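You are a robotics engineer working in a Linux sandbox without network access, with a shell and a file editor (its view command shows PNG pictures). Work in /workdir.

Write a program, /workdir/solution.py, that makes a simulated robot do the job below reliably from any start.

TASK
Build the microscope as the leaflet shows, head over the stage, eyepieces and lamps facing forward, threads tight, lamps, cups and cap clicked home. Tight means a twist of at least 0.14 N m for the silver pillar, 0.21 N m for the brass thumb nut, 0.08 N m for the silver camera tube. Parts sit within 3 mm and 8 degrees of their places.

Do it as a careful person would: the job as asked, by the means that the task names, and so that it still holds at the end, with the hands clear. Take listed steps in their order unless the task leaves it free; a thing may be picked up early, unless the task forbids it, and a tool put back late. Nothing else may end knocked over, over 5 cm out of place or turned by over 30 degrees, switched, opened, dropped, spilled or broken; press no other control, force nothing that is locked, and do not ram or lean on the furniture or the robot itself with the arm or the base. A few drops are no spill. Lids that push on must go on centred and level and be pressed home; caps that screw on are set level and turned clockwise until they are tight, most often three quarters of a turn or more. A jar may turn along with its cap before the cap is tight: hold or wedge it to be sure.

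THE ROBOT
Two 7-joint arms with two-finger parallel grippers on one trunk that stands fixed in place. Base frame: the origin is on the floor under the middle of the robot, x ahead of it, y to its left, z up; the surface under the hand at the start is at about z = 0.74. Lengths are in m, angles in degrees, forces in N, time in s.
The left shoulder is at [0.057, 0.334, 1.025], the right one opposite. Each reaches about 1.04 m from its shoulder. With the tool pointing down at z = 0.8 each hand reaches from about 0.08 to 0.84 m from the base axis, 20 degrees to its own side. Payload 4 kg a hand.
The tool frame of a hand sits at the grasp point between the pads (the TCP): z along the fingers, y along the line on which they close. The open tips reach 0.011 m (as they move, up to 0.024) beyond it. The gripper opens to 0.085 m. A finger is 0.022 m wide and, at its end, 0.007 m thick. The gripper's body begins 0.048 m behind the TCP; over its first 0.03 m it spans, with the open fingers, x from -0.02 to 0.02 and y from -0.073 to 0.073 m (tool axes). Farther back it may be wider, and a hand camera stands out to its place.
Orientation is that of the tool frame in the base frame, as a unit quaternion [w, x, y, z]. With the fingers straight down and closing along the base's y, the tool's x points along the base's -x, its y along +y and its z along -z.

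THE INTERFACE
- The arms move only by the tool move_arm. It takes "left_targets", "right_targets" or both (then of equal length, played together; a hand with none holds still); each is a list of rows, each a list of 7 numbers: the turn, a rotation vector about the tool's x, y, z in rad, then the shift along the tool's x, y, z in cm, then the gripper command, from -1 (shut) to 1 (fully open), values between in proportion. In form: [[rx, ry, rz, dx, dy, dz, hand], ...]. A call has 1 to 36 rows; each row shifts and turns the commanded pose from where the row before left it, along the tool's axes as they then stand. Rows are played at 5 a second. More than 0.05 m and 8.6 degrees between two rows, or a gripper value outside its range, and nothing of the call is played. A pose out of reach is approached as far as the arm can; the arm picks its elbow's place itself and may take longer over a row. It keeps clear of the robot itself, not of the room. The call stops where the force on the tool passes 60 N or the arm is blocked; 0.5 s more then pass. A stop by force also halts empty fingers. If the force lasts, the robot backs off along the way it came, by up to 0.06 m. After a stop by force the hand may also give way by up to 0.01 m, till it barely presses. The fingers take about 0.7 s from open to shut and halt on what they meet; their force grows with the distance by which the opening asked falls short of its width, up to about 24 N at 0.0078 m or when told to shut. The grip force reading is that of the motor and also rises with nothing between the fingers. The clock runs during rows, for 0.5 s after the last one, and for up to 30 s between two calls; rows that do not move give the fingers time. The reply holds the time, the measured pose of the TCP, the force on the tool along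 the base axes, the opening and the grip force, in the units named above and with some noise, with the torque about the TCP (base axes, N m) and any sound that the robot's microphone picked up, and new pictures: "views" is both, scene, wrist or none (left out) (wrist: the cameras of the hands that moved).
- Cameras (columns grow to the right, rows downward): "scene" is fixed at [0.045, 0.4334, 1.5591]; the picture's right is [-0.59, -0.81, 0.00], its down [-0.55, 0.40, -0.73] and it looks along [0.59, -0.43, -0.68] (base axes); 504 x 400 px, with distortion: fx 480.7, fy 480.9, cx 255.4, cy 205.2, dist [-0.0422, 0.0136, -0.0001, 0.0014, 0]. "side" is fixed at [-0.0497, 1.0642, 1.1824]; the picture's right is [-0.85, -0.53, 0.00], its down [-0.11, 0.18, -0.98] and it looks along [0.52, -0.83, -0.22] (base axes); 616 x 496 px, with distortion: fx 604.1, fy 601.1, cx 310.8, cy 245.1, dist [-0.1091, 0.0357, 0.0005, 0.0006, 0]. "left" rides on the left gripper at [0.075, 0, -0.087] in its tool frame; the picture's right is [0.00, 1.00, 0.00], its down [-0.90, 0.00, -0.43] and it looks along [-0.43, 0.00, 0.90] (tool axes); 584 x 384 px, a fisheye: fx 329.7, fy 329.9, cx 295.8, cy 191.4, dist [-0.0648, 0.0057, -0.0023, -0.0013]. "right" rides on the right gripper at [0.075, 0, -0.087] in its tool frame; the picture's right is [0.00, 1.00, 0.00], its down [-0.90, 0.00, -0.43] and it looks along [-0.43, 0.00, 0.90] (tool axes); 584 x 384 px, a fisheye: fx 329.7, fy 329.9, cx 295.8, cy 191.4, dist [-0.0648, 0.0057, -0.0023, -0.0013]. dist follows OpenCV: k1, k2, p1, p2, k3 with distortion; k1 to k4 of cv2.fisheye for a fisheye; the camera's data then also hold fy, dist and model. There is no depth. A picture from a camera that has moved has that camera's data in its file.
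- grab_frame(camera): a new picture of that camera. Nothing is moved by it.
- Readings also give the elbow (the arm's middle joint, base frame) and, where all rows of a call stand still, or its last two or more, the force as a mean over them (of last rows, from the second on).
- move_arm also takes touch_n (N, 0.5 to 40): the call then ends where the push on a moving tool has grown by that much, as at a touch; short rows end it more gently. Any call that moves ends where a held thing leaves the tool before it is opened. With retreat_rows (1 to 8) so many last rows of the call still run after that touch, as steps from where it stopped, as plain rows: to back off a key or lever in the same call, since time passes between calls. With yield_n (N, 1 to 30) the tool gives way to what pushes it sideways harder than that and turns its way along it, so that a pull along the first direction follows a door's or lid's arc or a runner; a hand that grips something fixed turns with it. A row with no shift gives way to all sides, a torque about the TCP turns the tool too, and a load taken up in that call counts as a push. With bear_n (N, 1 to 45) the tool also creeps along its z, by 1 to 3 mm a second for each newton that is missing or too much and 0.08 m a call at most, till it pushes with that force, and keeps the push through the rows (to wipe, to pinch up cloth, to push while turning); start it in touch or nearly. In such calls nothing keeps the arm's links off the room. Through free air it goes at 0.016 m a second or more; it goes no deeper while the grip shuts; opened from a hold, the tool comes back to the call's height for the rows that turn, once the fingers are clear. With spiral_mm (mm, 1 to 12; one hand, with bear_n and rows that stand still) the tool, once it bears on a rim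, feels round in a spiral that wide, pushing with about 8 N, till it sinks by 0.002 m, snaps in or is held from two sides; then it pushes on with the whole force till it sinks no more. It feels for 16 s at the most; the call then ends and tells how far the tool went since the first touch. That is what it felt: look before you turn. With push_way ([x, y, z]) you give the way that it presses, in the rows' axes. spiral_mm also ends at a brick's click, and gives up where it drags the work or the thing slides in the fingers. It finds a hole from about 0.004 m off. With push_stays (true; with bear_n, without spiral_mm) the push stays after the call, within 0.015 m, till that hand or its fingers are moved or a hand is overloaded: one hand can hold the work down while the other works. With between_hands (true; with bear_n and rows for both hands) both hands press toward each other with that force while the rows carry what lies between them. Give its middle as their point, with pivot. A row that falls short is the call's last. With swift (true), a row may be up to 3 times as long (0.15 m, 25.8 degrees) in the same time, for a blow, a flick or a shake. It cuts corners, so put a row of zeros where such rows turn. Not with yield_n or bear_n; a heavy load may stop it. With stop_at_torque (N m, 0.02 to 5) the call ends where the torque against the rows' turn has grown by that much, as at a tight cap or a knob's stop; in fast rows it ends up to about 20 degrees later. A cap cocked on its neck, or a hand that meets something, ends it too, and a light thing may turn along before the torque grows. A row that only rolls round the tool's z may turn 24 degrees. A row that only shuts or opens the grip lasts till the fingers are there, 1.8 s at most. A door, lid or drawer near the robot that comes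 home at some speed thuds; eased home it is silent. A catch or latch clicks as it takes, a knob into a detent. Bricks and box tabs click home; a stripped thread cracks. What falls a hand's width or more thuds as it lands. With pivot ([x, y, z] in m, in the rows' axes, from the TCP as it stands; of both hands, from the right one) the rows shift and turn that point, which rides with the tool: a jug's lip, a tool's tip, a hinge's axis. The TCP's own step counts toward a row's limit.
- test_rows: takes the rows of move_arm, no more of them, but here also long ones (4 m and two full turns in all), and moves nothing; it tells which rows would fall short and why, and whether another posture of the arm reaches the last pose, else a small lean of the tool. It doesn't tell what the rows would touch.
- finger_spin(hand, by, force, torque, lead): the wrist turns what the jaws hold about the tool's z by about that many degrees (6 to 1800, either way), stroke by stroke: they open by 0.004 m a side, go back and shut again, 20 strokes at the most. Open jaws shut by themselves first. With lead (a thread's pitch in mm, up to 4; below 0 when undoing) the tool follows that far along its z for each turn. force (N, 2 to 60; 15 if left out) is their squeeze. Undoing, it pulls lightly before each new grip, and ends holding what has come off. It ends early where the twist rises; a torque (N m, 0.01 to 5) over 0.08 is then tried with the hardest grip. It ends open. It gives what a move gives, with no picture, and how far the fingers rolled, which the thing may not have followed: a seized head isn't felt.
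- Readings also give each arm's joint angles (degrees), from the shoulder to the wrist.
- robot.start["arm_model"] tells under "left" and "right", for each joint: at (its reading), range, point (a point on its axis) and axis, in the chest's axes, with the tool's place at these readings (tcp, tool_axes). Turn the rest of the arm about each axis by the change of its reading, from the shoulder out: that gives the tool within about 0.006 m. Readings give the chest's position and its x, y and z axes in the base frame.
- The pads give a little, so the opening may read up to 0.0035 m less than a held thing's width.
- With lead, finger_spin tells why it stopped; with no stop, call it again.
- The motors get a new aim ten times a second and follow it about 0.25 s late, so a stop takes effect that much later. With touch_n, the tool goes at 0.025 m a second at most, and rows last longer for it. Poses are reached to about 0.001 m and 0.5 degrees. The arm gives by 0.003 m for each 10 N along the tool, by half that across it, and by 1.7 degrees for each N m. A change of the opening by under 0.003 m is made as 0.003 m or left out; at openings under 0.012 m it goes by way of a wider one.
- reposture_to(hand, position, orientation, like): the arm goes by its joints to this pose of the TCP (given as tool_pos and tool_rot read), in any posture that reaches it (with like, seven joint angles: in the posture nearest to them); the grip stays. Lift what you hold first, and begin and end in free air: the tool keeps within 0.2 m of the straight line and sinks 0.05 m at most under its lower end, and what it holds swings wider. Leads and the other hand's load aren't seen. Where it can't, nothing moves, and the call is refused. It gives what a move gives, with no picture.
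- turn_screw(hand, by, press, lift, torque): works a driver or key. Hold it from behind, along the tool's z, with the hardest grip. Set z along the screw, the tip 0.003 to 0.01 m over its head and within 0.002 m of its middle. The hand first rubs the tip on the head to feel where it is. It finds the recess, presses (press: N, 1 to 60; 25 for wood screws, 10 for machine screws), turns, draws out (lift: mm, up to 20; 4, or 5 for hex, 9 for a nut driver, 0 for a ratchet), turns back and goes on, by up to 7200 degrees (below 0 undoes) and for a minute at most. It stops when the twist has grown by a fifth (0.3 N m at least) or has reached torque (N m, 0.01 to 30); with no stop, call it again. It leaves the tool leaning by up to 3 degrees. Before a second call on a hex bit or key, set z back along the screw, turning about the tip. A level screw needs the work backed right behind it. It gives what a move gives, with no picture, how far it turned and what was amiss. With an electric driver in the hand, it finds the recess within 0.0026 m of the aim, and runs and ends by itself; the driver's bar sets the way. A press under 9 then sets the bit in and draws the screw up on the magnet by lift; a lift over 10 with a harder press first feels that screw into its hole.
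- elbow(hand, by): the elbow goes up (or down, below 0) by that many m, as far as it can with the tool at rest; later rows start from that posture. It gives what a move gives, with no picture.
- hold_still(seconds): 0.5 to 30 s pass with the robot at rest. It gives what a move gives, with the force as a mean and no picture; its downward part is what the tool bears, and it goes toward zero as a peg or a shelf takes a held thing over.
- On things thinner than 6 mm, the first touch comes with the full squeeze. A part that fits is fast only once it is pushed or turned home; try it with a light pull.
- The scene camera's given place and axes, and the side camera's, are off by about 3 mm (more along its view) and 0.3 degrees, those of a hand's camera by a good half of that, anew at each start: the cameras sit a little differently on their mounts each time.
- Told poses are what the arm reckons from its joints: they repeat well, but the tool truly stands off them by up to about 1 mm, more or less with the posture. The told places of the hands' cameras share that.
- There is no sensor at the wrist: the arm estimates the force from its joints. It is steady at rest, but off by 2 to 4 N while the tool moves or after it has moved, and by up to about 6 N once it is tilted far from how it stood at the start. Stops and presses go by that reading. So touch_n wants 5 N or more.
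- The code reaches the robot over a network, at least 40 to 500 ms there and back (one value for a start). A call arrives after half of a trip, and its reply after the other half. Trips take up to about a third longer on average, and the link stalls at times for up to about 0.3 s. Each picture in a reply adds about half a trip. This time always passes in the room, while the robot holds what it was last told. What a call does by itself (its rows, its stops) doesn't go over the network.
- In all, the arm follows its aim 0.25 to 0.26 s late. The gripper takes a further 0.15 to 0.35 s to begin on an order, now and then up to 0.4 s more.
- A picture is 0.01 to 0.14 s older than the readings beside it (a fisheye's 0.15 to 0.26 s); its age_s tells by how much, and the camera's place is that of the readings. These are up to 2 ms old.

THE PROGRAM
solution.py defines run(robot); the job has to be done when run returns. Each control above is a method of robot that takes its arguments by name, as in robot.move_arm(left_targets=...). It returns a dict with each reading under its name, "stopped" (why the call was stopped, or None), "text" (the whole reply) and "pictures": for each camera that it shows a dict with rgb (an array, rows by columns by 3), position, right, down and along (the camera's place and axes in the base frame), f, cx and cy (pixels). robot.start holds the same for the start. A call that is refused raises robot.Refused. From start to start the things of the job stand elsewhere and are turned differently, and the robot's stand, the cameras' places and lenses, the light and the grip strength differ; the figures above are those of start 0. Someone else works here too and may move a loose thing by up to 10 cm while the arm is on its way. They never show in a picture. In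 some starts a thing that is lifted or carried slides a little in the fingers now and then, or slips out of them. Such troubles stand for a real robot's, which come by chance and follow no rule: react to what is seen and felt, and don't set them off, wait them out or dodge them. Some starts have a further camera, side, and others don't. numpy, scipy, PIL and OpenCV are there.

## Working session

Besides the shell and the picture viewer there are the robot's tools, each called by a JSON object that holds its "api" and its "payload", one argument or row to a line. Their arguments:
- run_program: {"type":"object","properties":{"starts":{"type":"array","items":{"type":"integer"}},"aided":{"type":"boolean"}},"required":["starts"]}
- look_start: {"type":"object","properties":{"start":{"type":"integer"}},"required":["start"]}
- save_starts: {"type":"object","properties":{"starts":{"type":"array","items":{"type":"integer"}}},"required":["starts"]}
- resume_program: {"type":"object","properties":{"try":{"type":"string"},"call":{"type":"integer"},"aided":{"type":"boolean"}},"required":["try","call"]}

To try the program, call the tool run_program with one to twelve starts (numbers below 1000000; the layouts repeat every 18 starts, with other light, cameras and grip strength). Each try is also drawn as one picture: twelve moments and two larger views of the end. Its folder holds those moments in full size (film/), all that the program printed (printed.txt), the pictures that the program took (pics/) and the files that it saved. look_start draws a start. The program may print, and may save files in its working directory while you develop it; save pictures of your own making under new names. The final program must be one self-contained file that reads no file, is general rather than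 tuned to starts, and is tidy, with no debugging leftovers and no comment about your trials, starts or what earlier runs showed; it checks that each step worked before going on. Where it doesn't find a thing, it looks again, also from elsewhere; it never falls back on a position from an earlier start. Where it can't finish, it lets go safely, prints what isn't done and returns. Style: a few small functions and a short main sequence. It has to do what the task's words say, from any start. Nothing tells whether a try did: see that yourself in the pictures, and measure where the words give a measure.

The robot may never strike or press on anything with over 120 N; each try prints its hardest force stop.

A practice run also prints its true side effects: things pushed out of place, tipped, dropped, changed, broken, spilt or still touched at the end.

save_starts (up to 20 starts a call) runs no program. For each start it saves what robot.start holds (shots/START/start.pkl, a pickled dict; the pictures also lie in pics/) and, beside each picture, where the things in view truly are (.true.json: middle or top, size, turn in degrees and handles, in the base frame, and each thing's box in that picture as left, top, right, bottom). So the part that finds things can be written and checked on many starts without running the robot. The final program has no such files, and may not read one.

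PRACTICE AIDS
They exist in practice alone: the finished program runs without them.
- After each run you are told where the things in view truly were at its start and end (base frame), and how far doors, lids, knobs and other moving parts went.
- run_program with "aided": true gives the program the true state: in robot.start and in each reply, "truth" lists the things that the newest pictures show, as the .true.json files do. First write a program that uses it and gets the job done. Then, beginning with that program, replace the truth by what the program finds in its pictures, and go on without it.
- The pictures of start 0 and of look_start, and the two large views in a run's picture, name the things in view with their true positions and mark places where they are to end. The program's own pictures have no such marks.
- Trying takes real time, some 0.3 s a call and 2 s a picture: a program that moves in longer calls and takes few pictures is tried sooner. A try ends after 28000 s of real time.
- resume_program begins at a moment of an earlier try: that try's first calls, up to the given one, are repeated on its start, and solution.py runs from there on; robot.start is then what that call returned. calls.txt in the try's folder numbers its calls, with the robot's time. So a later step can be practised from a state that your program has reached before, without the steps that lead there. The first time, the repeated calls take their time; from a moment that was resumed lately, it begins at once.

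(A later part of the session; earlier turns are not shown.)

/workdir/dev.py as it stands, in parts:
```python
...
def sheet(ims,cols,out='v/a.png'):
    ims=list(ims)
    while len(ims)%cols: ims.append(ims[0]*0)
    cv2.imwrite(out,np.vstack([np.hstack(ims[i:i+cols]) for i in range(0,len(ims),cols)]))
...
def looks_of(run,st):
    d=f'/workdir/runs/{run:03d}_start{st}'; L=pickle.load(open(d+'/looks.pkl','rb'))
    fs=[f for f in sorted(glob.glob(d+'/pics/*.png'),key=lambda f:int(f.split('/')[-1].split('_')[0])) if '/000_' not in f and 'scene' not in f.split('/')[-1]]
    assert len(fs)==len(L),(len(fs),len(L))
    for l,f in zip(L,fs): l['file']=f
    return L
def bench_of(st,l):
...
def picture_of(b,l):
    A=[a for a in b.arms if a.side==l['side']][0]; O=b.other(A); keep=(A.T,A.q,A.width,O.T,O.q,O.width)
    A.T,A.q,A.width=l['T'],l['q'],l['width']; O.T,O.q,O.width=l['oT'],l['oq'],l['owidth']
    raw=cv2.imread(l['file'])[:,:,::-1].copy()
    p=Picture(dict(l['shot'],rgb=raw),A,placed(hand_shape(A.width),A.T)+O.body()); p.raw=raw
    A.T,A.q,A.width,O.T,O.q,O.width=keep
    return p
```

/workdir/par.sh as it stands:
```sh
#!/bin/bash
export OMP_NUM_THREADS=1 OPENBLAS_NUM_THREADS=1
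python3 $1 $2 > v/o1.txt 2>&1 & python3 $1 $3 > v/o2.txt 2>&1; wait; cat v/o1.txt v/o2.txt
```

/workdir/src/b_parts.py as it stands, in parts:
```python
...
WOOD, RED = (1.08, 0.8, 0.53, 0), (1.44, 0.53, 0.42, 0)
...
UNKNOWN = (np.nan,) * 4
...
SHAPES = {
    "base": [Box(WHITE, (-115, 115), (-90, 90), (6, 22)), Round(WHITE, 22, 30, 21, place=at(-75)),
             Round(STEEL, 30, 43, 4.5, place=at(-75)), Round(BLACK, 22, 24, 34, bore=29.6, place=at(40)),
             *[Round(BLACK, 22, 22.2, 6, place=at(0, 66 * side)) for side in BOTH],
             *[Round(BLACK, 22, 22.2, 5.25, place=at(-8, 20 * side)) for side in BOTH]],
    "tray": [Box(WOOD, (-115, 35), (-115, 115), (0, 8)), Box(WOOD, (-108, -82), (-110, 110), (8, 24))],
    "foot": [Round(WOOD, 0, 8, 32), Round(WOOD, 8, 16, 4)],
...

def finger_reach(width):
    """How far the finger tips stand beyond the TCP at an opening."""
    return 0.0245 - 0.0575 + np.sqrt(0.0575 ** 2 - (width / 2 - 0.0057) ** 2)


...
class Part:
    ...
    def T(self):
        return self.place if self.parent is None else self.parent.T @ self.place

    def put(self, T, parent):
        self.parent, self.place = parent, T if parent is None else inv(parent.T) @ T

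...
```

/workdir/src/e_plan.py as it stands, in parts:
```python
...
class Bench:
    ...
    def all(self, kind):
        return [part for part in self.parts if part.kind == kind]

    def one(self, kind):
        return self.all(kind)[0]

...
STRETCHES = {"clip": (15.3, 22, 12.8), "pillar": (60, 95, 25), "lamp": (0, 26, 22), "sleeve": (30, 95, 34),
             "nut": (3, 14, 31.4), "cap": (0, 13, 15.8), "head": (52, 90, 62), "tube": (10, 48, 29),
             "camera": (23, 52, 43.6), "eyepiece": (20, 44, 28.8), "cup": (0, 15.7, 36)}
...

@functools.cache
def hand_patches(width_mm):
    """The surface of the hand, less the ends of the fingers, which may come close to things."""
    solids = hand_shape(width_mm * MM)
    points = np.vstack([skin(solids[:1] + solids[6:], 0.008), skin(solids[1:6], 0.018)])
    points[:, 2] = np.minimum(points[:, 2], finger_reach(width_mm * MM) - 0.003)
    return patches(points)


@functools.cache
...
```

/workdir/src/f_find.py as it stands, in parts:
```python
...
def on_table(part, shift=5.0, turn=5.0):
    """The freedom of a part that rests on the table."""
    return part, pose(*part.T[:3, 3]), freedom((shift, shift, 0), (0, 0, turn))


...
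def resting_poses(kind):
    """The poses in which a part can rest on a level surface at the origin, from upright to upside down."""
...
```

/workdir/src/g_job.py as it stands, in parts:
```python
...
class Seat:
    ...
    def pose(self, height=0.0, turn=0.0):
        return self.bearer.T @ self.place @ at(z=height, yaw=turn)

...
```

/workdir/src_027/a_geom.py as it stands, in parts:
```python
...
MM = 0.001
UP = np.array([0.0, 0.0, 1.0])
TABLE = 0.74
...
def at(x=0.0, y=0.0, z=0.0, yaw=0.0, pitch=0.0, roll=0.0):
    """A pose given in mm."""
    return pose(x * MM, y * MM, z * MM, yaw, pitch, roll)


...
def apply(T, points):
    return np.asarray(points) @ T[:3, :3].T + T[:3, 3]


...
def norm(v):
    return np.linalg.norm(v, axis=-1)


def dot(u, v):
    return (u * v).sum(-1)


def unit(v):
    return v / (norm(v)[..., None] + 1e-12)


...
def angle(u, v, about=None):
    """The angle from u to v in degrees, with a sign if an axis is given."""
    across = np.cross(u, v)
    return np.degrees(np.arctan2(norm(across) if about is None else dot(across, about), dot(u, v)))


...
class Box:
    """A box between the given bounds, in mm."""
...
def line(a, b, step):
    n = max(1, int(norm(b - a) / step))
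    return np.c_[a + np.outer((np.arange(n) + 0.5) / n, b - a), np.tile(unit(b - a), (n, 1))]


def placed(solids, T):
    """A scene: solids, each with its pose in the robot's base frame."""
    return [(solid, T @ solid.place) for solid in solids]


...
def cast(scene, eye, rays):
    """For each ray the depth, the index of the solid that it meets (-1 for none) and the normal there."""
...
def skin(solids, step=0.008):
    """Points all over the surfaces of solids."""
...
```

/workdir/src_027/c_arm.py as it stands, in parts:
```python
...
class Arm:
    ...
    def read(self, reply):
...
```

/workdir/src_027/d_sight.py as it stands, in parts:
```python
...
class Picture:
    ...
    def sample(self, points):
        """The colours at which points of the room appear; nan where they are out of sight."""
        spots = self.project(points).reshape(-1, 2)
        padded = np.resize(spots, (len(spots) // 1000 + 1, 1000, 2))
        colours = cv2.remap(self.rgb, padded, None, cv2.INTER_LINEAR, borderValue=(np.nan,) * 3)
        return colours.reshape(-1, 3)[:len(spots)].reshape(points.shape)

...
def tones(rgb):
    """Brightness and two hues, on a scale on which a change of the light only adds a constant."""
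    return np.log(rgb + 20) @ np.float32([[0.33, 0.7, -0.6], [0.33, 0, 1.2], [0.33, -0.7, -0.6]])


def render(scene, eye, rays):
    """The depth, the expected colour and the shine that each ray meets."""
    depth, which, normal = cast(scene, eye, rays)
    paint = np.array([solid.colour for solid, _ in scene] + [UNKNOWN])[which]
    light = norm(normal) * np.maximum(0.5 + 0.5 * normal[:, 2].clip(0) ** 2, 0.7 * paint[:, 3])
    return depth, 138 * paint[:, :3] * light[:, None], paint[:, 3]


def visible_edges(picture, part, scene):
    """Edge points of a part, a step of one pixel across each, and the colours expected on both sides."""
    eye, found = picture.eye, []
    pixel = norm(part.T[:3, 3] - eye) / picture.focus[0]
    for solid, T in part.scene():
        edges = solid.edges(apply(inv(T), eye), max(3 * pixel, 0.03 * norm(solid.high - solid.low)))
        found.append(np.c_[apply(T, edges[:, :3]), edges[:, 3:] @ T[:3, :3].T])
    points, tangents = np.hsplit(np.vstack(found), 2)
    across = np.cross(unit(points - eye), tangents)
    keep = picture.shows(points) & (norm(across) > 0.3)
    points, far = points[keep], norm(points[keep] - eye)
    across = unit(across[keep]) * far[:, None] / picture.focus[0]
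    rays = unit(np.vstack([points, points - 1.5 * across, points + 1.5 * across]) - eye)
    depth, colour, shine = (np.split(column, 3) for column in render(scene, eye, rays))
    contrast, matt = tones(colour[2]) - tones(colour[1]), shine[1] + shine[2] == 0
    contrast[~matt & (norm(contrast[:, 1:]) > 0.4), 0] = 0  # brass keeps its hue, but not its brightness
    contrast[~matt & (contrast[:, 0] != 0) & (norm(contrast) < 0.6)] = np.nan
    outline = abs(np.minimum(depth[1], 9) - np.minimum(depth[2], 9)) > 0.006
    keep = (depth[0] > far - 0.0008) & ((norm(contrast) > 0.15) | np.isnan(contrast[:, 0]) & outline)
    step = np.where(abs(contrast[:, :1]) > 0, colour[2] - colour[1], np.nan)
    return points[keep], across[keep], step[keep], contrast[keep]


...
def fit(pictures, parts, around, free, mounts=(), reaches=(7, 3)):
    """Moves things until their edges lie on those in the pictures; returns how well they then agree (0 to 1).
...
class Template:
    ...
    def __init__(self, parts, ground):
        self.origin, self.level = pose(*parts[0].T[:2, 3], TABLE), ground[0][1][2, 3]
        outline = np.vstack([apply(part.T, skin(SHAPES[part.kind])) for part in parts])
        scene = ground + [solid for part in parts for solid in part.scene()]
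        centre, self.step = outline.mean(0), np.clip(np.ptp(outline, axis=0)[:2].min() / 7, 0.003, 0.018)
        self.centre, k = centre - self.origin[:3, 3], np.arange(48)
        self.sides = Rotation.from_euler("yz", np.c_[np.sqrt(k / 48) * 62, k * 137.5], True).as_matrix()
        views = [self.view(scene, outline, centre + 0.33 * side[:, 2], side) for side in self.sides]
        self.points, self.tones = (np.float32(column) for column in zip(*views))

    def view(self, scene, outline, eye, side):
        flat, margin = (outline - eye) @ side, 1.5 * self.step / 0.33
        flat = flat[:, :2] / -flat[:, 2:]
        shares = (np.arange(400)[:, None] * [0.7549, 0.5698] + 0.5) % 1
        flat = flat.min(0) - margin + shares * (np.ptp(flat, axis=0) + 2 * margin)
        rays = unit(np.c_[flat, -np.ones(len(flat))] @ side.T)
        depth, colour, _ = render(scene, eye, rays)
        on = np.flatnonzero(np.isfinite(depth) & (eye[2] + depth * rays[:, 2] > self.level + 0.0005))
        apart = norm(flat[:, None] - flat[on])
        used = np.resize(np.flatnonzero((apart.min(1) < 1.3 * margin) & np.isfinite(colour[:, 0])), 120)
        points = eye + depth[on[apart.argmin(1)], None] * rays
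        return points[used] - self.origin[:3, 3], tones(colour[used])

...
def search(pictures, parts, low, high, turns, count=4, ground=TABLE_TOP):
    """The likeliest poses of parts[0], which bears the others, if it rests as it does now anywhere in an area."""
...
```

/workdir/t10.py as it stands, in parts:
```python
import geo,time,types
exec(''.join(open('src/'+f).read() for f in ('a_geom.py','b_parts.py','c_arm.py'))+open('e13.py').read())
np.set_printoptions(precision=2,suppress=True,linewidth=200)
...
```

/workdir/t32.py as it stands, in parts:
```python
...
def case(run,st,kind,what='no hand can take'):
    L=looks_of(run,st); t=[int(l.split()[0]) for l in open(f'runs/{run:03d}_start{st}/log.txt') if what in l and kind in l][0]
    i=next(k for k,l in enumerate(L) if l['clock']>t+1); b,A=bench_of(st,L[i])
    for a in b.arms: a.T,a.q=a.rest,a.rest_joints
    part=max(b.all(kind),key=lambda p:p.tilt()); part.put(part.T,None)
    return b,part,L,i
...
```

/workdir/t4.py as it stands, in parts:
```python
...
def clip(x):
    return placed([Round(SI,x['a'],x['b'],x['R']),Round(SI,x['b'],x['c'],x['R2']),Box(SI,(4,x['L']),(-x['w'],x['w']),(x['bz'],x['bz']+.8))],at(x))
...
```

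```bash
cd /workdir && cat > t34.py <<'E'
from dev import *
maps=[]
for st,c,tilt in ((111,[0.656,0.221,0.756],94),(116,[0.775,0.245,0.752],90)):
    L=looks_of(27,st); P=[]
    for i,l in enumerate(L):
        if any(t['name']=='silver pillar' and t.get('tilt',0)>80 for t in l['truth'] or []) and norm(np.array(l['shot']['position'])-c)<0.5:
            b,A=bench_of(st,l); P.append(picture_of(b,l))
    P=P[::max(1,len(P)//25)]
    def T_of(az): return pose(*c,az,tilt)@at(z=-89)
    sc=[np.nanmean([np.nanmean(p.sample(apply(T_of(az),np.outer(np.arange(5,145,5),UP)*MM)+[0,0,0.01])) for p in P]) for az in range(360)]
    az=int(np.nanargmax(sc)); print(st,len(P),az); T=T_of(az)
    scene=placed(SHAPES['pillar'][:1],T); data=[]
    for p in P:
        g=np.stack(np.meshgrid(np.linspace(-12,12,49),np.arange(15,135,4.)),-1).reshape(-1,2)*MM
        mid=apply(T,[0,0,0.07]); side=unit(np.cross(T[:3,2],mid-p.eye)); pts=T[:3,3]+g[:,1:]*T[:3,2]+g[:,:1]*side
        rays=unit(pts-p.eye); d,w,n=cast(scene,p.eye,rays); ok=w>=0
        col=p.sample(pts).mean(1); ref=np.nanmedian(np.r_[p.sample(pts+0.035*side).mean(1),p.sample(pts-0.035*side).mean(1)])
        r=rays-2*dot(rays,n)[:,None]*n; ok&=np.isfinite(col)&np.isfinite(ref)
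        data.append(np.c_[r,col/ref][ok])
    data=np.vstack(data); el=np.degrees(np.arcsin(data[:,2].clip(-1,1)))
    print(' '.join(f'{e}:{np.percentile(data[(el>=e)&(el<e+10),3],[20,50,80]).round(2)}' for e in range(-70,90,10) if ((el>=e)&(el<e+10)).sum()>20))
    im=np.zeros((400,400,3),np.uint8)+np.uint8([90,0,0]); uv=200+unit(data[:,:2])*((90-el)/180*200)[:,None]*[1,-1]
    for (u,v),k in zip(uv,data[:,3]): cv2.circle(im,(int(u),int(v)),1,(int(min(255,k*130)),)*3,-1)
    cv2.circle(im,(200,200),100,(0,255,0),1); cv2.circle(im,(200,200),50,(0,255,0),1); maps.append(im)
sheet(maps,2)
E
python3 t34.py 2>&1 | grep -v -i warn | sed 's/  */ /g' | cut -c1-420
```

```text
 sc=[np.nanmean([np.nanmean(p.sample(apply(T_of(az),np.outer(np.arange(5,145,5),UP)*MM)+[0,0,0.01])) for p in P]) for az in range(360)]
 col=p.sample(pts).mean(1); ref=np.nanmedian(np.r_[p.sample(pts+0.035*side).mean(1),p.sample(pts-0.035*side).mean(1)])
111 28 150
-70:[0.63 0.68 0.72] -60:[0.7 0.74 0.79] -50:[0.74 0.77 0.82] -40:[0.76 0.79 0.83] -30:[0.76 0.8 0.84] -20:[0.75 0.79 0.84] -10:[0.73 0.78 0.82] 0:[0.72 0.77 0.84] 10:[0.71 0.76 0.83] 20:[0.71 0.77 0.84] 30:[0.75 0.84 0.93] 40:[0.86 0.98 1.21] 50:[1.03 1.25 1.51] 60:[1.28 1.48 1.71] 70:[1.57 1.72 1.88] 80:[1.71 1.82 1.97]
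116 37 159
-70:[0.57 0.62 0.65] -60:[0.61 0.66 0.7 ] -50:[0.67 0.7 0.72] -40:[0.71 0.74 0.76] -30:[0.72 0.75 0.79] -20:[0.72 0.76 0.8 ] -10:[0.72 0.76 0.81] 0:[0.71 0.75 0.81] 10:[0.7 0.75 0.81] 20:[0.7 0.77 0.83] 30:[0.75 0.81 0.87] 40:[0.84 0.88 0.97] 50:[0.92 0.99 1.29] 60:[1.09 1.42 1.68] 70:[1.52 1.73 1.8 ] 80:[1.74 1.8 1.84]
```

View /workdir/v/a.png

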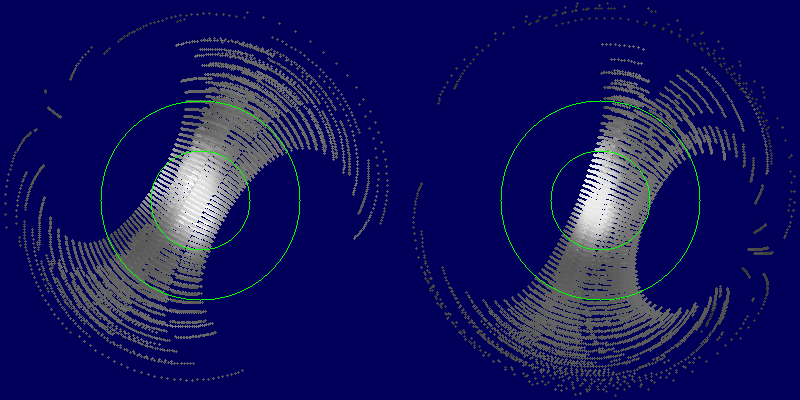

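```bash
cd /workdir && grep -n -B7 -A3 -m1 "no free way" runs/027_start116/log.txt | sed 's/  */ /g' | cut -c1-170; echo; grep -B4 -A3 -m1 "no free way" runs/027_start111/log.txt | sed 's/  */ /g' | cut -c1-170; python3 - <<'E'
from dev import *
for k in SHAPES:
    if k in STRETCHES or k=='focus arm': print(k,[(round(angle(T[:3,2],UP)),round(np.degrees(np.arctan2(T[2,1],T[2,0])))) for T in resting_poses(k)])
import t32
b,part,L,i=t32.case(27,116,'left arm','finds no free way') if 0 else (0,0,0,0)
L=looks_of(27,116); t=[int(l.split()[0]) for l in open('runs/027_start116/log.txt') if 'no free way' in l][0]
for l in L:
    if abs(l['clock']-t)<40: print(l['clock'],l['side'],np.degrees(l['q']).round(),l['T'][:3,3].round(2),l['T'][:3,2].round(2),'other',np.degrees(l['oq']).round())
b,A=bench_of(116,L[0]); print(np.degrees(b.arms[1].limits).round().tolist())
E
```

```text
131-545 TRUTH[49] clip loose [-4 42 -6 39 20]
132-545 TRUTH[49] clip loose [-1 0 -1 0 1]
133-545 sight[49] tube 0.36 0.32 : -0.0 0.1 -0.2 | 0.6 -0.0 -0.0
134-555 grasp w 28.8 of 29.0 F [0.4 0.8 3.1]
135-555 TRUTH[50] clip loose [-4 42 -6 39 20]
136-555 TRUTH[50] clip loose [-1 0 -1 0 1]
137-557 way l risk 3.51 legs [1, 23, 16, 6] hand 25/21@40/25 link 4/-0@10/30 strain 0.2
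138:557 TROUBLE the left arm finds no free way
139-572 TRUTH[51] clip loose [-4 42 -6 39 20]
140-572 TRUTH[51] clip loose [-1 0 -1 0 1]
141-572 in hand[51] 0.27 0.30 0.00 w 28.8

559 way l risk 1.95 legs [1, 14, 3] hand 17/11@1/30 link 26/16@4/30 strain 0.1
576 cup [ 0.315 -0.204 0.74 ] 0 tilt 0 [0.51 0.41 0.29]
589 way l risk 1.04 legs [13] hand 30/30@0/30 link 30/-15@13/-13 strain 0.0
598 way l risk 3.16 legs [1, 15, 3] hand 30/30@0/30 link -8/-9@1/30 strain 0.1
598 TROUBLE the left arm finds no free way
612 find_again cup [ 0.315 -0.204 0.74 ] (wall 597 cpu 125)
623 way l risk 2.66 legs [1, 16, 3, 2] hand 30/30@0/30 link -18/-18@0/30 strain 0.1
640 cup [ 0.315 -0.204 0.74 ] -0 tilt 0 [0.47 0.47 0.4 ]
clip [(23, 180), (84, 0), (84, -92), (84, 92), (147, 127), (147, -127), (157, 153), (157, -153)]
pillar [(0, 0), (90, 180), (180, 180)]
lamp [(76, 175), (76, -172), (77, -158), (77, 158), (80, 132), (80, -132), (90, -95), (90, 95), (96, -63), (96, 63), (100, -45), (100, 45), (101, 0)]
sleeve [(0, 0), (90, 180), (180, 180)]
focus arm [(0, 0), (54, -84), (54, 84), (89, -90), (89, 90), (90, 0), (178, 151)]
nut [(0, 0), (90, 180), (180, 180)]
cap [(0, 0), (90, 180), (180, 180)]
head [(0, 0), (75, 90), (75, -90), (80, 180), (90, 0), (145, 180)]
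tube [(0, 0), (90, 180), (180, 180)]
camera [(0, 0), (61, 180), (90, 180), (180, 180)]
eyepiece [(0, 0), (89, 180), (180, 180)]
cup [(0, 0), (75, 180), (180, 180)]
525.4 right [16. 58. 12. 78. -8. 90.  7.] [ 0.41 -0.27  0.81] [-0.7  -0.11 -0.71] other [ 4. 11.  7. 91. -2. 78.  3.]
542.6 left [ 70.  59. -10.  45.  25.  77.  86.] [ 0.32 -0.29  0.87] [ 0.25  0.06 -0.97] other [13. 12. 18. 91. -4. 78.  5.]
545.3 left [69. 61. -9. 51. 24. 68. 88.] [ 0.34 -0.29  0.82] [ 0.26  0.04 -0.97] other [13. 12. 18. 91. -4. 78.  5.]
554.8 left [68. 64. -8. 53. 25. 63. 88.] [ 0.35 -0.28  0.77] [ 0.26  0.04 -0.97] other [13. 12. 18. 91. -4. 78.  5.]
571.5 left [68. 63. -9. 52. 25. 66. 88.] [ 0.35 -0.28  0.8 ] [ 0.26  0.04 -0.97] other [13. 11. 17. 92. -3. 77.  4.]
581.2 left [69. 60. -9. 52. 25. 68. 88.] [ 0.33 -0.29  0.82] [ 0.26  0.04 -0.97] other [13. 11. 17. 92. -3. 77.  4.]
[[-175.0, 175.0], [-126.0, 126.0], [-175.0, 175.0], [2.0, 145.0], [-175.0, 175.0], [-117.0, 117.0], [-175.0, 175.0]]
```

```bash
cd /workdir && cat > t35.py <<'E'
from dev import *
# ortho view of the tray after the plate/ring/washer are gone
L=looks_of(27,113); ims=[]
c=[]
for i,l in enumerate(L):
    P={k:(T,par) for k,T,par,_ in l['parts']}
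    if 'tray' not in P or i<70: continue
    b,A=bench_of(113,l); T=b.one('tray').T; eye=np.array(l['shot']['position']); al=np.array(l['shot']['along'])
    d=T[:3,3]-eye; c.append((norm(d)+angle(d,al)/150,i))
c.sort(); print(c[:6])
for _,i in c[:4]:
    b,A=bench_of(113,L[i]); p=picture_of(b,L[i]); T=b.one('tray').T
    g=np.stack(np.meshgrid(np.arange(-120,120,.5),np.arange(40,-120,-.5)),-1)[...,::-1]
    pts=apply(T,np.concatenate([g,g[...,:1]*0+16],-1)*MM); im=np.nan_to_num(p.sample(pts)); im=(255*(im/255)**.7).astype(np.uint8)[:,:,::-1].copy()
    for y in range(-100,101,20): cv2.line(im,(int((y+120)*2),0),(int((y+120)*2),8),(0,255,255)); cv2.putText(im,str(y),(int((y+120)*2)-10,20),0,.35,(0,255,255))
    for x in range(-100,40,20): cv2.line(im,(0,int((40-x)*2)),(8,int((40-x)*2)),(0,255,255)); cv2.putText(im,str(x),(10,int((40-x)*2)+4),0,.35,(0,255,255))
    ims.append(im)
sheet(ims,2)
E
python3 t35.py | cut -c1-200
```

```text
[(np.float64(0.2716641304261517), 79), (np.float64(0.32866463630503895), 78), (np.float64(0.38578595207850497), 77), (np.float64(0.43279827400939874), 107), (np.float64(0.4372290343322626), 108), (np.
```

View /workdir/v/a.png

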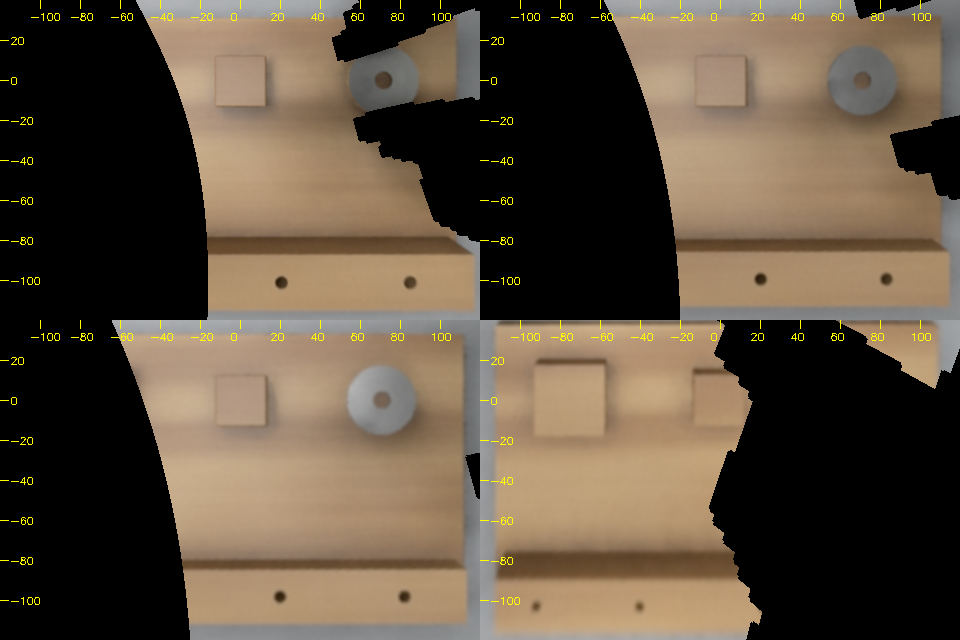

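```bash
cd /workdir && cat > ed.py <<'E'
class Ed:
    def __init__(s,name): s.p='/workdir/src/'+name; s.s=open(s.p).read()
    def rep(s,a,b,new):
        i=s.s.index(a); j=s.s.index(b,i) if b else len(s.s); s.s=s.s[:i]+new+s.s[j:]; return s
    def sub(s,a,b):
        assert s.s.count(a)==1,(a,s.s.count(a)); s.s=s.s.replace(a,b); return s
    def __enter__(s): return s
    def __exit__(s,e,*a):
        if e is None: open(s.p,'w').write(s.s)
E
python3 - <<'E'
from ed import Ed
with Ed('b_parts.py') as e:
    e.sub('''Box(WOOD, (-108, -82), (-110, 110), (8, 24))],''','''Box(WOOD, (-108, -82), (-110, 110), (8, 24)),
             *[Box(WOOD, (-r, r), (y - r, y + r), (8, 16)) for y, r in ((-75, 18), (0, 12.5), (70, 10.5))]],''')
with Ed('d_sight.py') as e:
    e.sub('''    light = norm(normal) * np.maximum(0.5 + 0.5 * normal[:, 2].clip(0) ** 2, 0.7 * paint[:, 3])
''','''    mirrored = rays[:, 2] - 2 * dot(rays, normal) * normal[:, 2]  # bare metal is bright where it mirrors the ceiling
    gleam = 0.74 + ((mirrored - 0.55) / 0.4).clip(0, 1) ** 2
    light = norm(normal) * np.where(paint[:, 3] == 1, gleam, 0.5 + 0.5 * normal[:, 2].clip(0) ** 2)
''')
    e.s+='''

class Surprise:
    """What a picture shows that a known scene does not account for."""

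    def __init__(self, picture, scene):
        def blur(values):
            return cv2.GaussianBlur(values.reshape(*picture.grid.shape[:2], 3), (0, 0), 8).reshape(-1, 3)

        self.eye, rays = picture.eye, picture.rays @ picture.T[:3, :3].T
        depth, colour, _ = render(scene, self.eye, rays)
        seen = cv2.resize(picture.rgb, picture.grid.shape[1::-1], interpolation=cv2.INTER_AREA).reshape(-1, 3)
        rest = tones(seen) - tones(colour)
        there = np.isfinite(rest[:, 0])
        rest -= np.median(rest[there], 0) if there.any() else 0
        plain = np.repeat(norm(rest)[:, None] < 0.25, 3, 1) * 1.0
        rest -= blur(np.nan_to_num(rest) * plain) / (blur(plain) + 0.05)
        self.rays, self.depth, self.known, self.rest = rays[there], depth[there], tones(colour[there]), rest[there]

    def explained(self, kind, T):
        """How much of it a part at a pose accounts for, and how much it would if it really were there."""
        def misfit(difference):
            return np.log1p(dot(difference, difference) / 0.04).sum()

        middle, radius = bounds(kind)
        offset = apply(T, middle) - self.eye
        near = np.flatnonzero(self.rays @ offset > np.sqrt(max(offset @ offset - radius ** 2, 0)))
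        depth, colour, _ = render(placed(SHAPES[kind], T), self.eye, self.rays[near])
        on = depth < self.depth[near] + 0.002
        rest, change = self.rest[near[on]], tones(colour[on]) - self.known[near[on]]
        return misfit(rest) - misfit(rest - change), misfit(change)
'''
with Ed('b_parts.py') as e:
    e.sub('''def finger_reach(width):''','''@functools.cache
def bounds(kind):
    """The middle of a part and how far it reaches from there."""
    points = skin(SHAPES[kind], 0.004)
    middle = (points.min(0) + points.max(0)) / 2
    return middle, norm(points - middle).max()


def finger_reach(width):''')
E
cat > t36.py <<'E'
# steel model regression: own agreement of shiny parts, old vs new render
import dev; from dev import *
G=dev.__dict__; new=render
def old(scene, eye, rays):
    depth, which, normal = cast(scene, eye, rays)
    paint = np.array([solid.colour for solid, _ in scene] + [UNKNOWN])[which]
    light = norm(normal) * np.maximum(0.5 + 0.5 * normal[:, 2].clip(0) ** 2, 0.7 * paint[:, 3])
    return depth, 138 * paint[:, :3] * light[:, None], paint[:, 3]
R=collections.defaultdict(list)
for st in map(int,sys.argv[1:]):
    L=looks_of(27,st)
    for line_ in open(f'runs/027_start{st}/log.txt'):
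        m=re.search(r'sight\[(\d+)\] (pillar|tube|washer|nut|clip|cup|cap|lamp|eyepiece|camera|sleeve|head|ring|plate) ',line_)
        if not m: continue
        l=L[int(m[1])]; b,A=bench_of(st,l); p=picture_of(b,l)
        part=min(b.all(m[2]),key=lambda q:norm(q.T[:3,3]-A.T[:3,3])); T=part.T; sc=b.scene([part]); row=[]
        if part.parent in b.arms: continue
        for f in (old,new):
            G['render']=f; part.put(T,part.parent); row.append(fit([p],[part],sc,[on_table(part,2,2)]))
        g,e=Surprise(p,sc).explained(part.kind,part.T); row.append(g/(e+5))
        R[m[2]].append(row)
for k,v in R.items(): v=np.array(v); print(k,len(v),'old',np.percentile(v[:,0],[5,50]),'new',np.percentile(v[:,1],[5,50]),'region',np.percentile(v[:,2],[5,20,50]))
E
./par.sh t36.py "110 113" "117" | sed 's/  */ /g'
```

```text
tube 16 old [0.25 0.39] new [0.22 0.33] region [0.1 0.29 0.42]
plate 6 old [0.4 0.53] new [0.4 0.53] region [0.83 0.83 0.86]
clip 28 old [0.26 0.53] new [0.23 0.58] region [-0.23 -0.12 0.07]
pillar 12 old [0.28 0.43] new [0.27 0.42] region [-0.07 0.09 0.18]
lamp 14 old [0.55 0.6 ] new [0.51 0.56] region [0.24 0.45 0.5 ]
sleeve 6 old [0.58 0.63] new [0.58 0.63] region [0.06 0.51 0.64]
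ring 6 old [0.53 0.67] new [0.53 0.67] region [0.49 0.54 0.67]
washer 6 old [0.26 0.56] new [0.33 0.47] region [-0.61 -0.57 -0.44]
nut 12 old [0.51 0.57] new [0.45 0.52] region [0.33 0.44 0.52]
cap 6 old [0.6 0.63] new [0.59 0.61] region [0.55 0.57 0.61]
head 40 old [0.19 0.32] new [0.19 0.32] region [0.18 0.31 0.46]
camera 6 old [0.55 0.61] new [0.55 0.61] region [0.61 0.73 0.74]
eyepiece 12 old [0.54 0.64] new [0.54 0.64] region [0.5 0.54 0.64]
cup 12 old [0.23 0.31] new [0.23 0.31] region [0.33 0.38 0.6 ]
plate 3 old [0.42 0.49] new [0.42 0.49] region [0.84 0.84 0.84]
clip 20 old [0.02 0.31] new [0. 0.25] region [-0.8 -0.71 -0.07]
pillar 6 old [0.31 0.38] new [0.26 0.35] region [-0.48 -0.44 -0.07]
lamp 6 old [0.51 0.57] new [0.47 0.51] region [0.46 0.46 0.49]
sleeve 3 old [0.59 0.59] new [0.59 0.59] region [0.69 0.72 0.79]
ring 3 old [0.53 0.54] new [0.53 0.54] region [0.6 0.62 0.65]
washer 3 old [0.46 0.51] new [0.31 0.48] region [-0.32 -0.31 -0.3 ]
nut 6 old [0.44 0.5 ] new [0.36 0.42] region [0.29 0.33 0.39]
cap 3 old [0.59 0.59] new [0.56 0.59] region [0.59 0.61 0.67]
head 24 old [0.21 0.25] new [0.21 0.25] region [0.03 0.31 0.44]
tube 6 old [0.21 0.26] new [0.18 0.22] region [-0.04 0.22 0.29]
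camera 3 old [0.48 0.49] new [0.48 0.49] region [0.55 0.56 0.59]
eyepiece 6 old [0.38 0.41] new [0.38 0.41] region [0.27 0.37 0.45]
cup 6 old [0.26 0.3 ] new [0.26 0.3 ] region [0.41 0.43 0.58]
```

```bash
cd /workdir && cat > t37.py <<'E'
from dev import *
for st in map(int,sys.argv[1:]):
    L=looks_of(27,st); D=collections.defaultdict(list)
    for i,l in enumerate(L[16:110:2]):
        b,A=bench_of(st,l); p=picture_of(b,l); sc=b.scene(); rays=p.rays@p.T[:3,:3].T
        d,w,n=cast(sc,p.eye,rays); seen=p.sample(p.eye+rays).mean(1); _,col,_=render(sc,p.eye,rays)
        matt=np.array([s.colour[3]==0 for s,_ in sc]+[False])[w]; ref=np.nanmedian((seen/col.mean(1))[matt])*138
        W=w.reshape(p.grid.shape[:2]).astype(np.float32); inner=(cv2.dilate(W,np.ones((3,3)))==cv2.erode(W,np.ones((3,3)))).ravel()
        rz=rays[:,2]-2*dot(rays,n)*n[:,2]; k=1
        for part in b.parts:
            for s in SHAPES[part.kind]:
                if s.colour[3]==1 and part.parent not in b.arms and part.kind in('washer','clip','pillar','tube','nut'):
                    m=(w==k)&inner&np.isfinite(seen)&(norm(n)>.9); D[part.kind].append(np.c_[np.degrees(np.arcsin(rz[m].clip(-1,1))),seen[m]/ref/np.mean(s.colour[:3])])
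                k+=1
    for k,v in D.items():
        v=np.vstack(v); print(st,k,' '.join(f'{e}:{np.median(v[m,1]):.2f}' for e in (-90,-70,-50,-30,20,30,40,50,60,70,80) for m in [(v[:,0]>=e)&(v[:,0]<e+(20 if e<0 else 10))] if m.sum()>8))
E
./par.sh t37.py "110 113" "117 118" 2>&1 | grep -v -i "warn\|nan"
```

```text
110 washer 40:0.80 50:0.92 60:0.74 70:0.85 80:1.05
110 clip -70:0.64 -50:0.67 40:0.84 50:0.85 60:1.17 70:0.80 80:1.71
110 pillar -90:0.93 -70:1.07 -50:1.03 -30:0.90 50:1.22 60:1.00 70:0.90 80:1.54
110 nut -70:0.65 -50:0.73 30:0.73 40:0.71 50:0.73 60:0.86 70:0.99 80:1.39
110 tube -90:0.78 -70:0.67 -50:0.70 -30:0.74 30:0.22 40:0.20
113 washer 40:0.83 50:0.87 60:0.64 70:0.61
113 clip -70:0.54 -50:0.62 40:0.83 50:0.81 60:1.13 70:1.17 80:1.87
113 pillar -90:0.95 -70:1.09 -50:0.97 -30:0.93 30:0.75 40:0.83 50:1.27 60:1.28 70:1.38 80:1.99
113 nut -70:0.88 -50:0.78 40:0.79 50:1.07 60:1.05 70:1.08 80:1.74
113 tube -90:0.77 -70:0.70 -50:0.72 40:0.25 50:0.35 70:0.66
117 washer 40:0.80 50:0.78 60:0.77 70:0.90
117 clip -70:0.52 -50:0.62 40:0.79 50:0.75 60:0.85 70:0.86 80:1.54
117 pillar -90:1.11 -70:1.03 -50:0.93 -30:1.03 30:0.77 40:1.06 50:0.76 60:0.92 70:1.07
117 nut -70:0.81 30:0.75 50:0.86 60:0.87 70:0.64
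117 tube -70:0.74 -50:0.79 40:0.61 50:0.21 80:0.91
118 washer 30:0.74 40:0.81 50:0.91
118 clip 40:0.88 50:0.89 60:0.91 70:0.97 80:1.66
118 pillar -90:0.96 -70:1.13 -50:0.92 50:1.43 60:1.04 70:0.98 80:1.65
118 nut -70:0.84 -50:0.77 30:0.91 40:1.53 50:1.15 60:1.36
118 tube -70:0.67 -50:0.61 -30:0.59 20:0.21 30:0.17 40:0.21
```

```bash
cd /workdir && python3 - <<'E'
from ed import Ed
with Ed('d_sight.py') as e:
    e.rep('def render(','def visible_edges','''def render(scene, eye, rays, gleam=False):
    """The depth, the expected colour and the shine that each ray meets; with gleam, metal mirrors the ceiling."""
    depth, which, normal = cast(scene, eye, rays)
    paint = np.array([solid.colour for solid, _ in scene] + [UNKNOWN])[which]
    mirrored = rays[:, 2] - 2 * dot(rays, normal) * normal[:, 2]
    metal = 0.7 + gleam * ((mirrored - 0.55) / 0.4).clip(0, 1) ** 2
    light = norm(normal) * np.maximum(0.5 + 0.5 * normal[:, 2].clip(0) ** 2, metal * paint[:, 3])
    return depth, 138 * paint[:, :3] * light[:, None], paint[:, 3]


''')
    e.sub('''        self.origin, self.level = pose(*parts[0].T[:2, 3], TABLE), ground[0][1][2, 3]
''','''        self.origin, self.level = pose(*parts[0].T[:2, 3], TABLE), ground[0][1][2, 3]
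        self.gleam = 30 < parts[0].tilt() < 150
''')
    e.sub("depth, colour, _ = render(scene, eye, rays)\n        on =","depth, colour, _ = render(scene, eye, rays, self.gleam)\n        on =")
    e.rep('    def explained(',None,'''    def explained(self, kind, T):
        """How much of it a part at a pose accounts for, and how much it would if it really were there."""
        def misfit(difference):
            return np.log1p(dot(difference, difference) / 0.04)

        middle, radius = bounds(kind)
        offset, scene = apply(T, middle) - self.eye, placed(SHAPES[kind], T)
        near = np.flatnonzero(self.rays @ offset > np.sqrt(max(offset @ offset - radius ** 2, 0)))
        depth, colour, shine = render(scene, self.eye, self.rays[near], gleam=True)
        on = depth < self.depth[near] + 0.002
        rest, known, colour = self.rest[near[on]], self.known[near[on]], colour[on]
        dull = np.where(shine[on, None] == 1, np.minimum(colour, colour * 105 / colour[:, :1]), colour)
        left = np.minimum(misfit(rest + known - tones(colour)), misfit(rest + known - tones(dull)) + 0.1)
        return (misfit(rest) - left).sum(), misfit(tones(dull) - known).sum()
''')
E
sed -i 's/^def old(scene, eye, rays):/def old(scene, eye, rays, gleam=0):/' t36.py; ./par.sh t36.py "110 113" "117" | sed 's/  */ /g' | grep -E "tube|clip|pillar|washer|nut"
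```

```text
tube 16 old [0.25 0.39] new [0.25 0.39] region [0.28 0.51 0.55]
clip 28 old [0.26 0.53] new [0.26 0.53] region [0.13 0.29 0.43]
pillar 12 old [0.28 0.43] new [0.28 0.43] region [0.04 0.14 0.22]
washer 6 old [0.26 0.56] new [0.26 0.56] region [0.27 0.39 0.52]
nut 12 old [0.51 0.57] new [0.51 0.57] region [0.48 0.51 0.54]
clip 20 old [0.02 0.31] new [0.02 0.31] region [-0.71 -0.49 0.3 ]
pillar 6 old [0.31 0.38] new [0.31 0.38] region [-0.28 -0.16 0.2 ]
washer 3 old [0.46 0.51] new [0.46 0.51] region [0.31 0.4 0.57]
nut 6 old [0.44 0.5 ] new [0.44 0.5 ] region [0.4 0.55 0.55]
tube 6 old [0.21 0.26] new [0.21 0.26] region [0.08 0.2 0.32]
```

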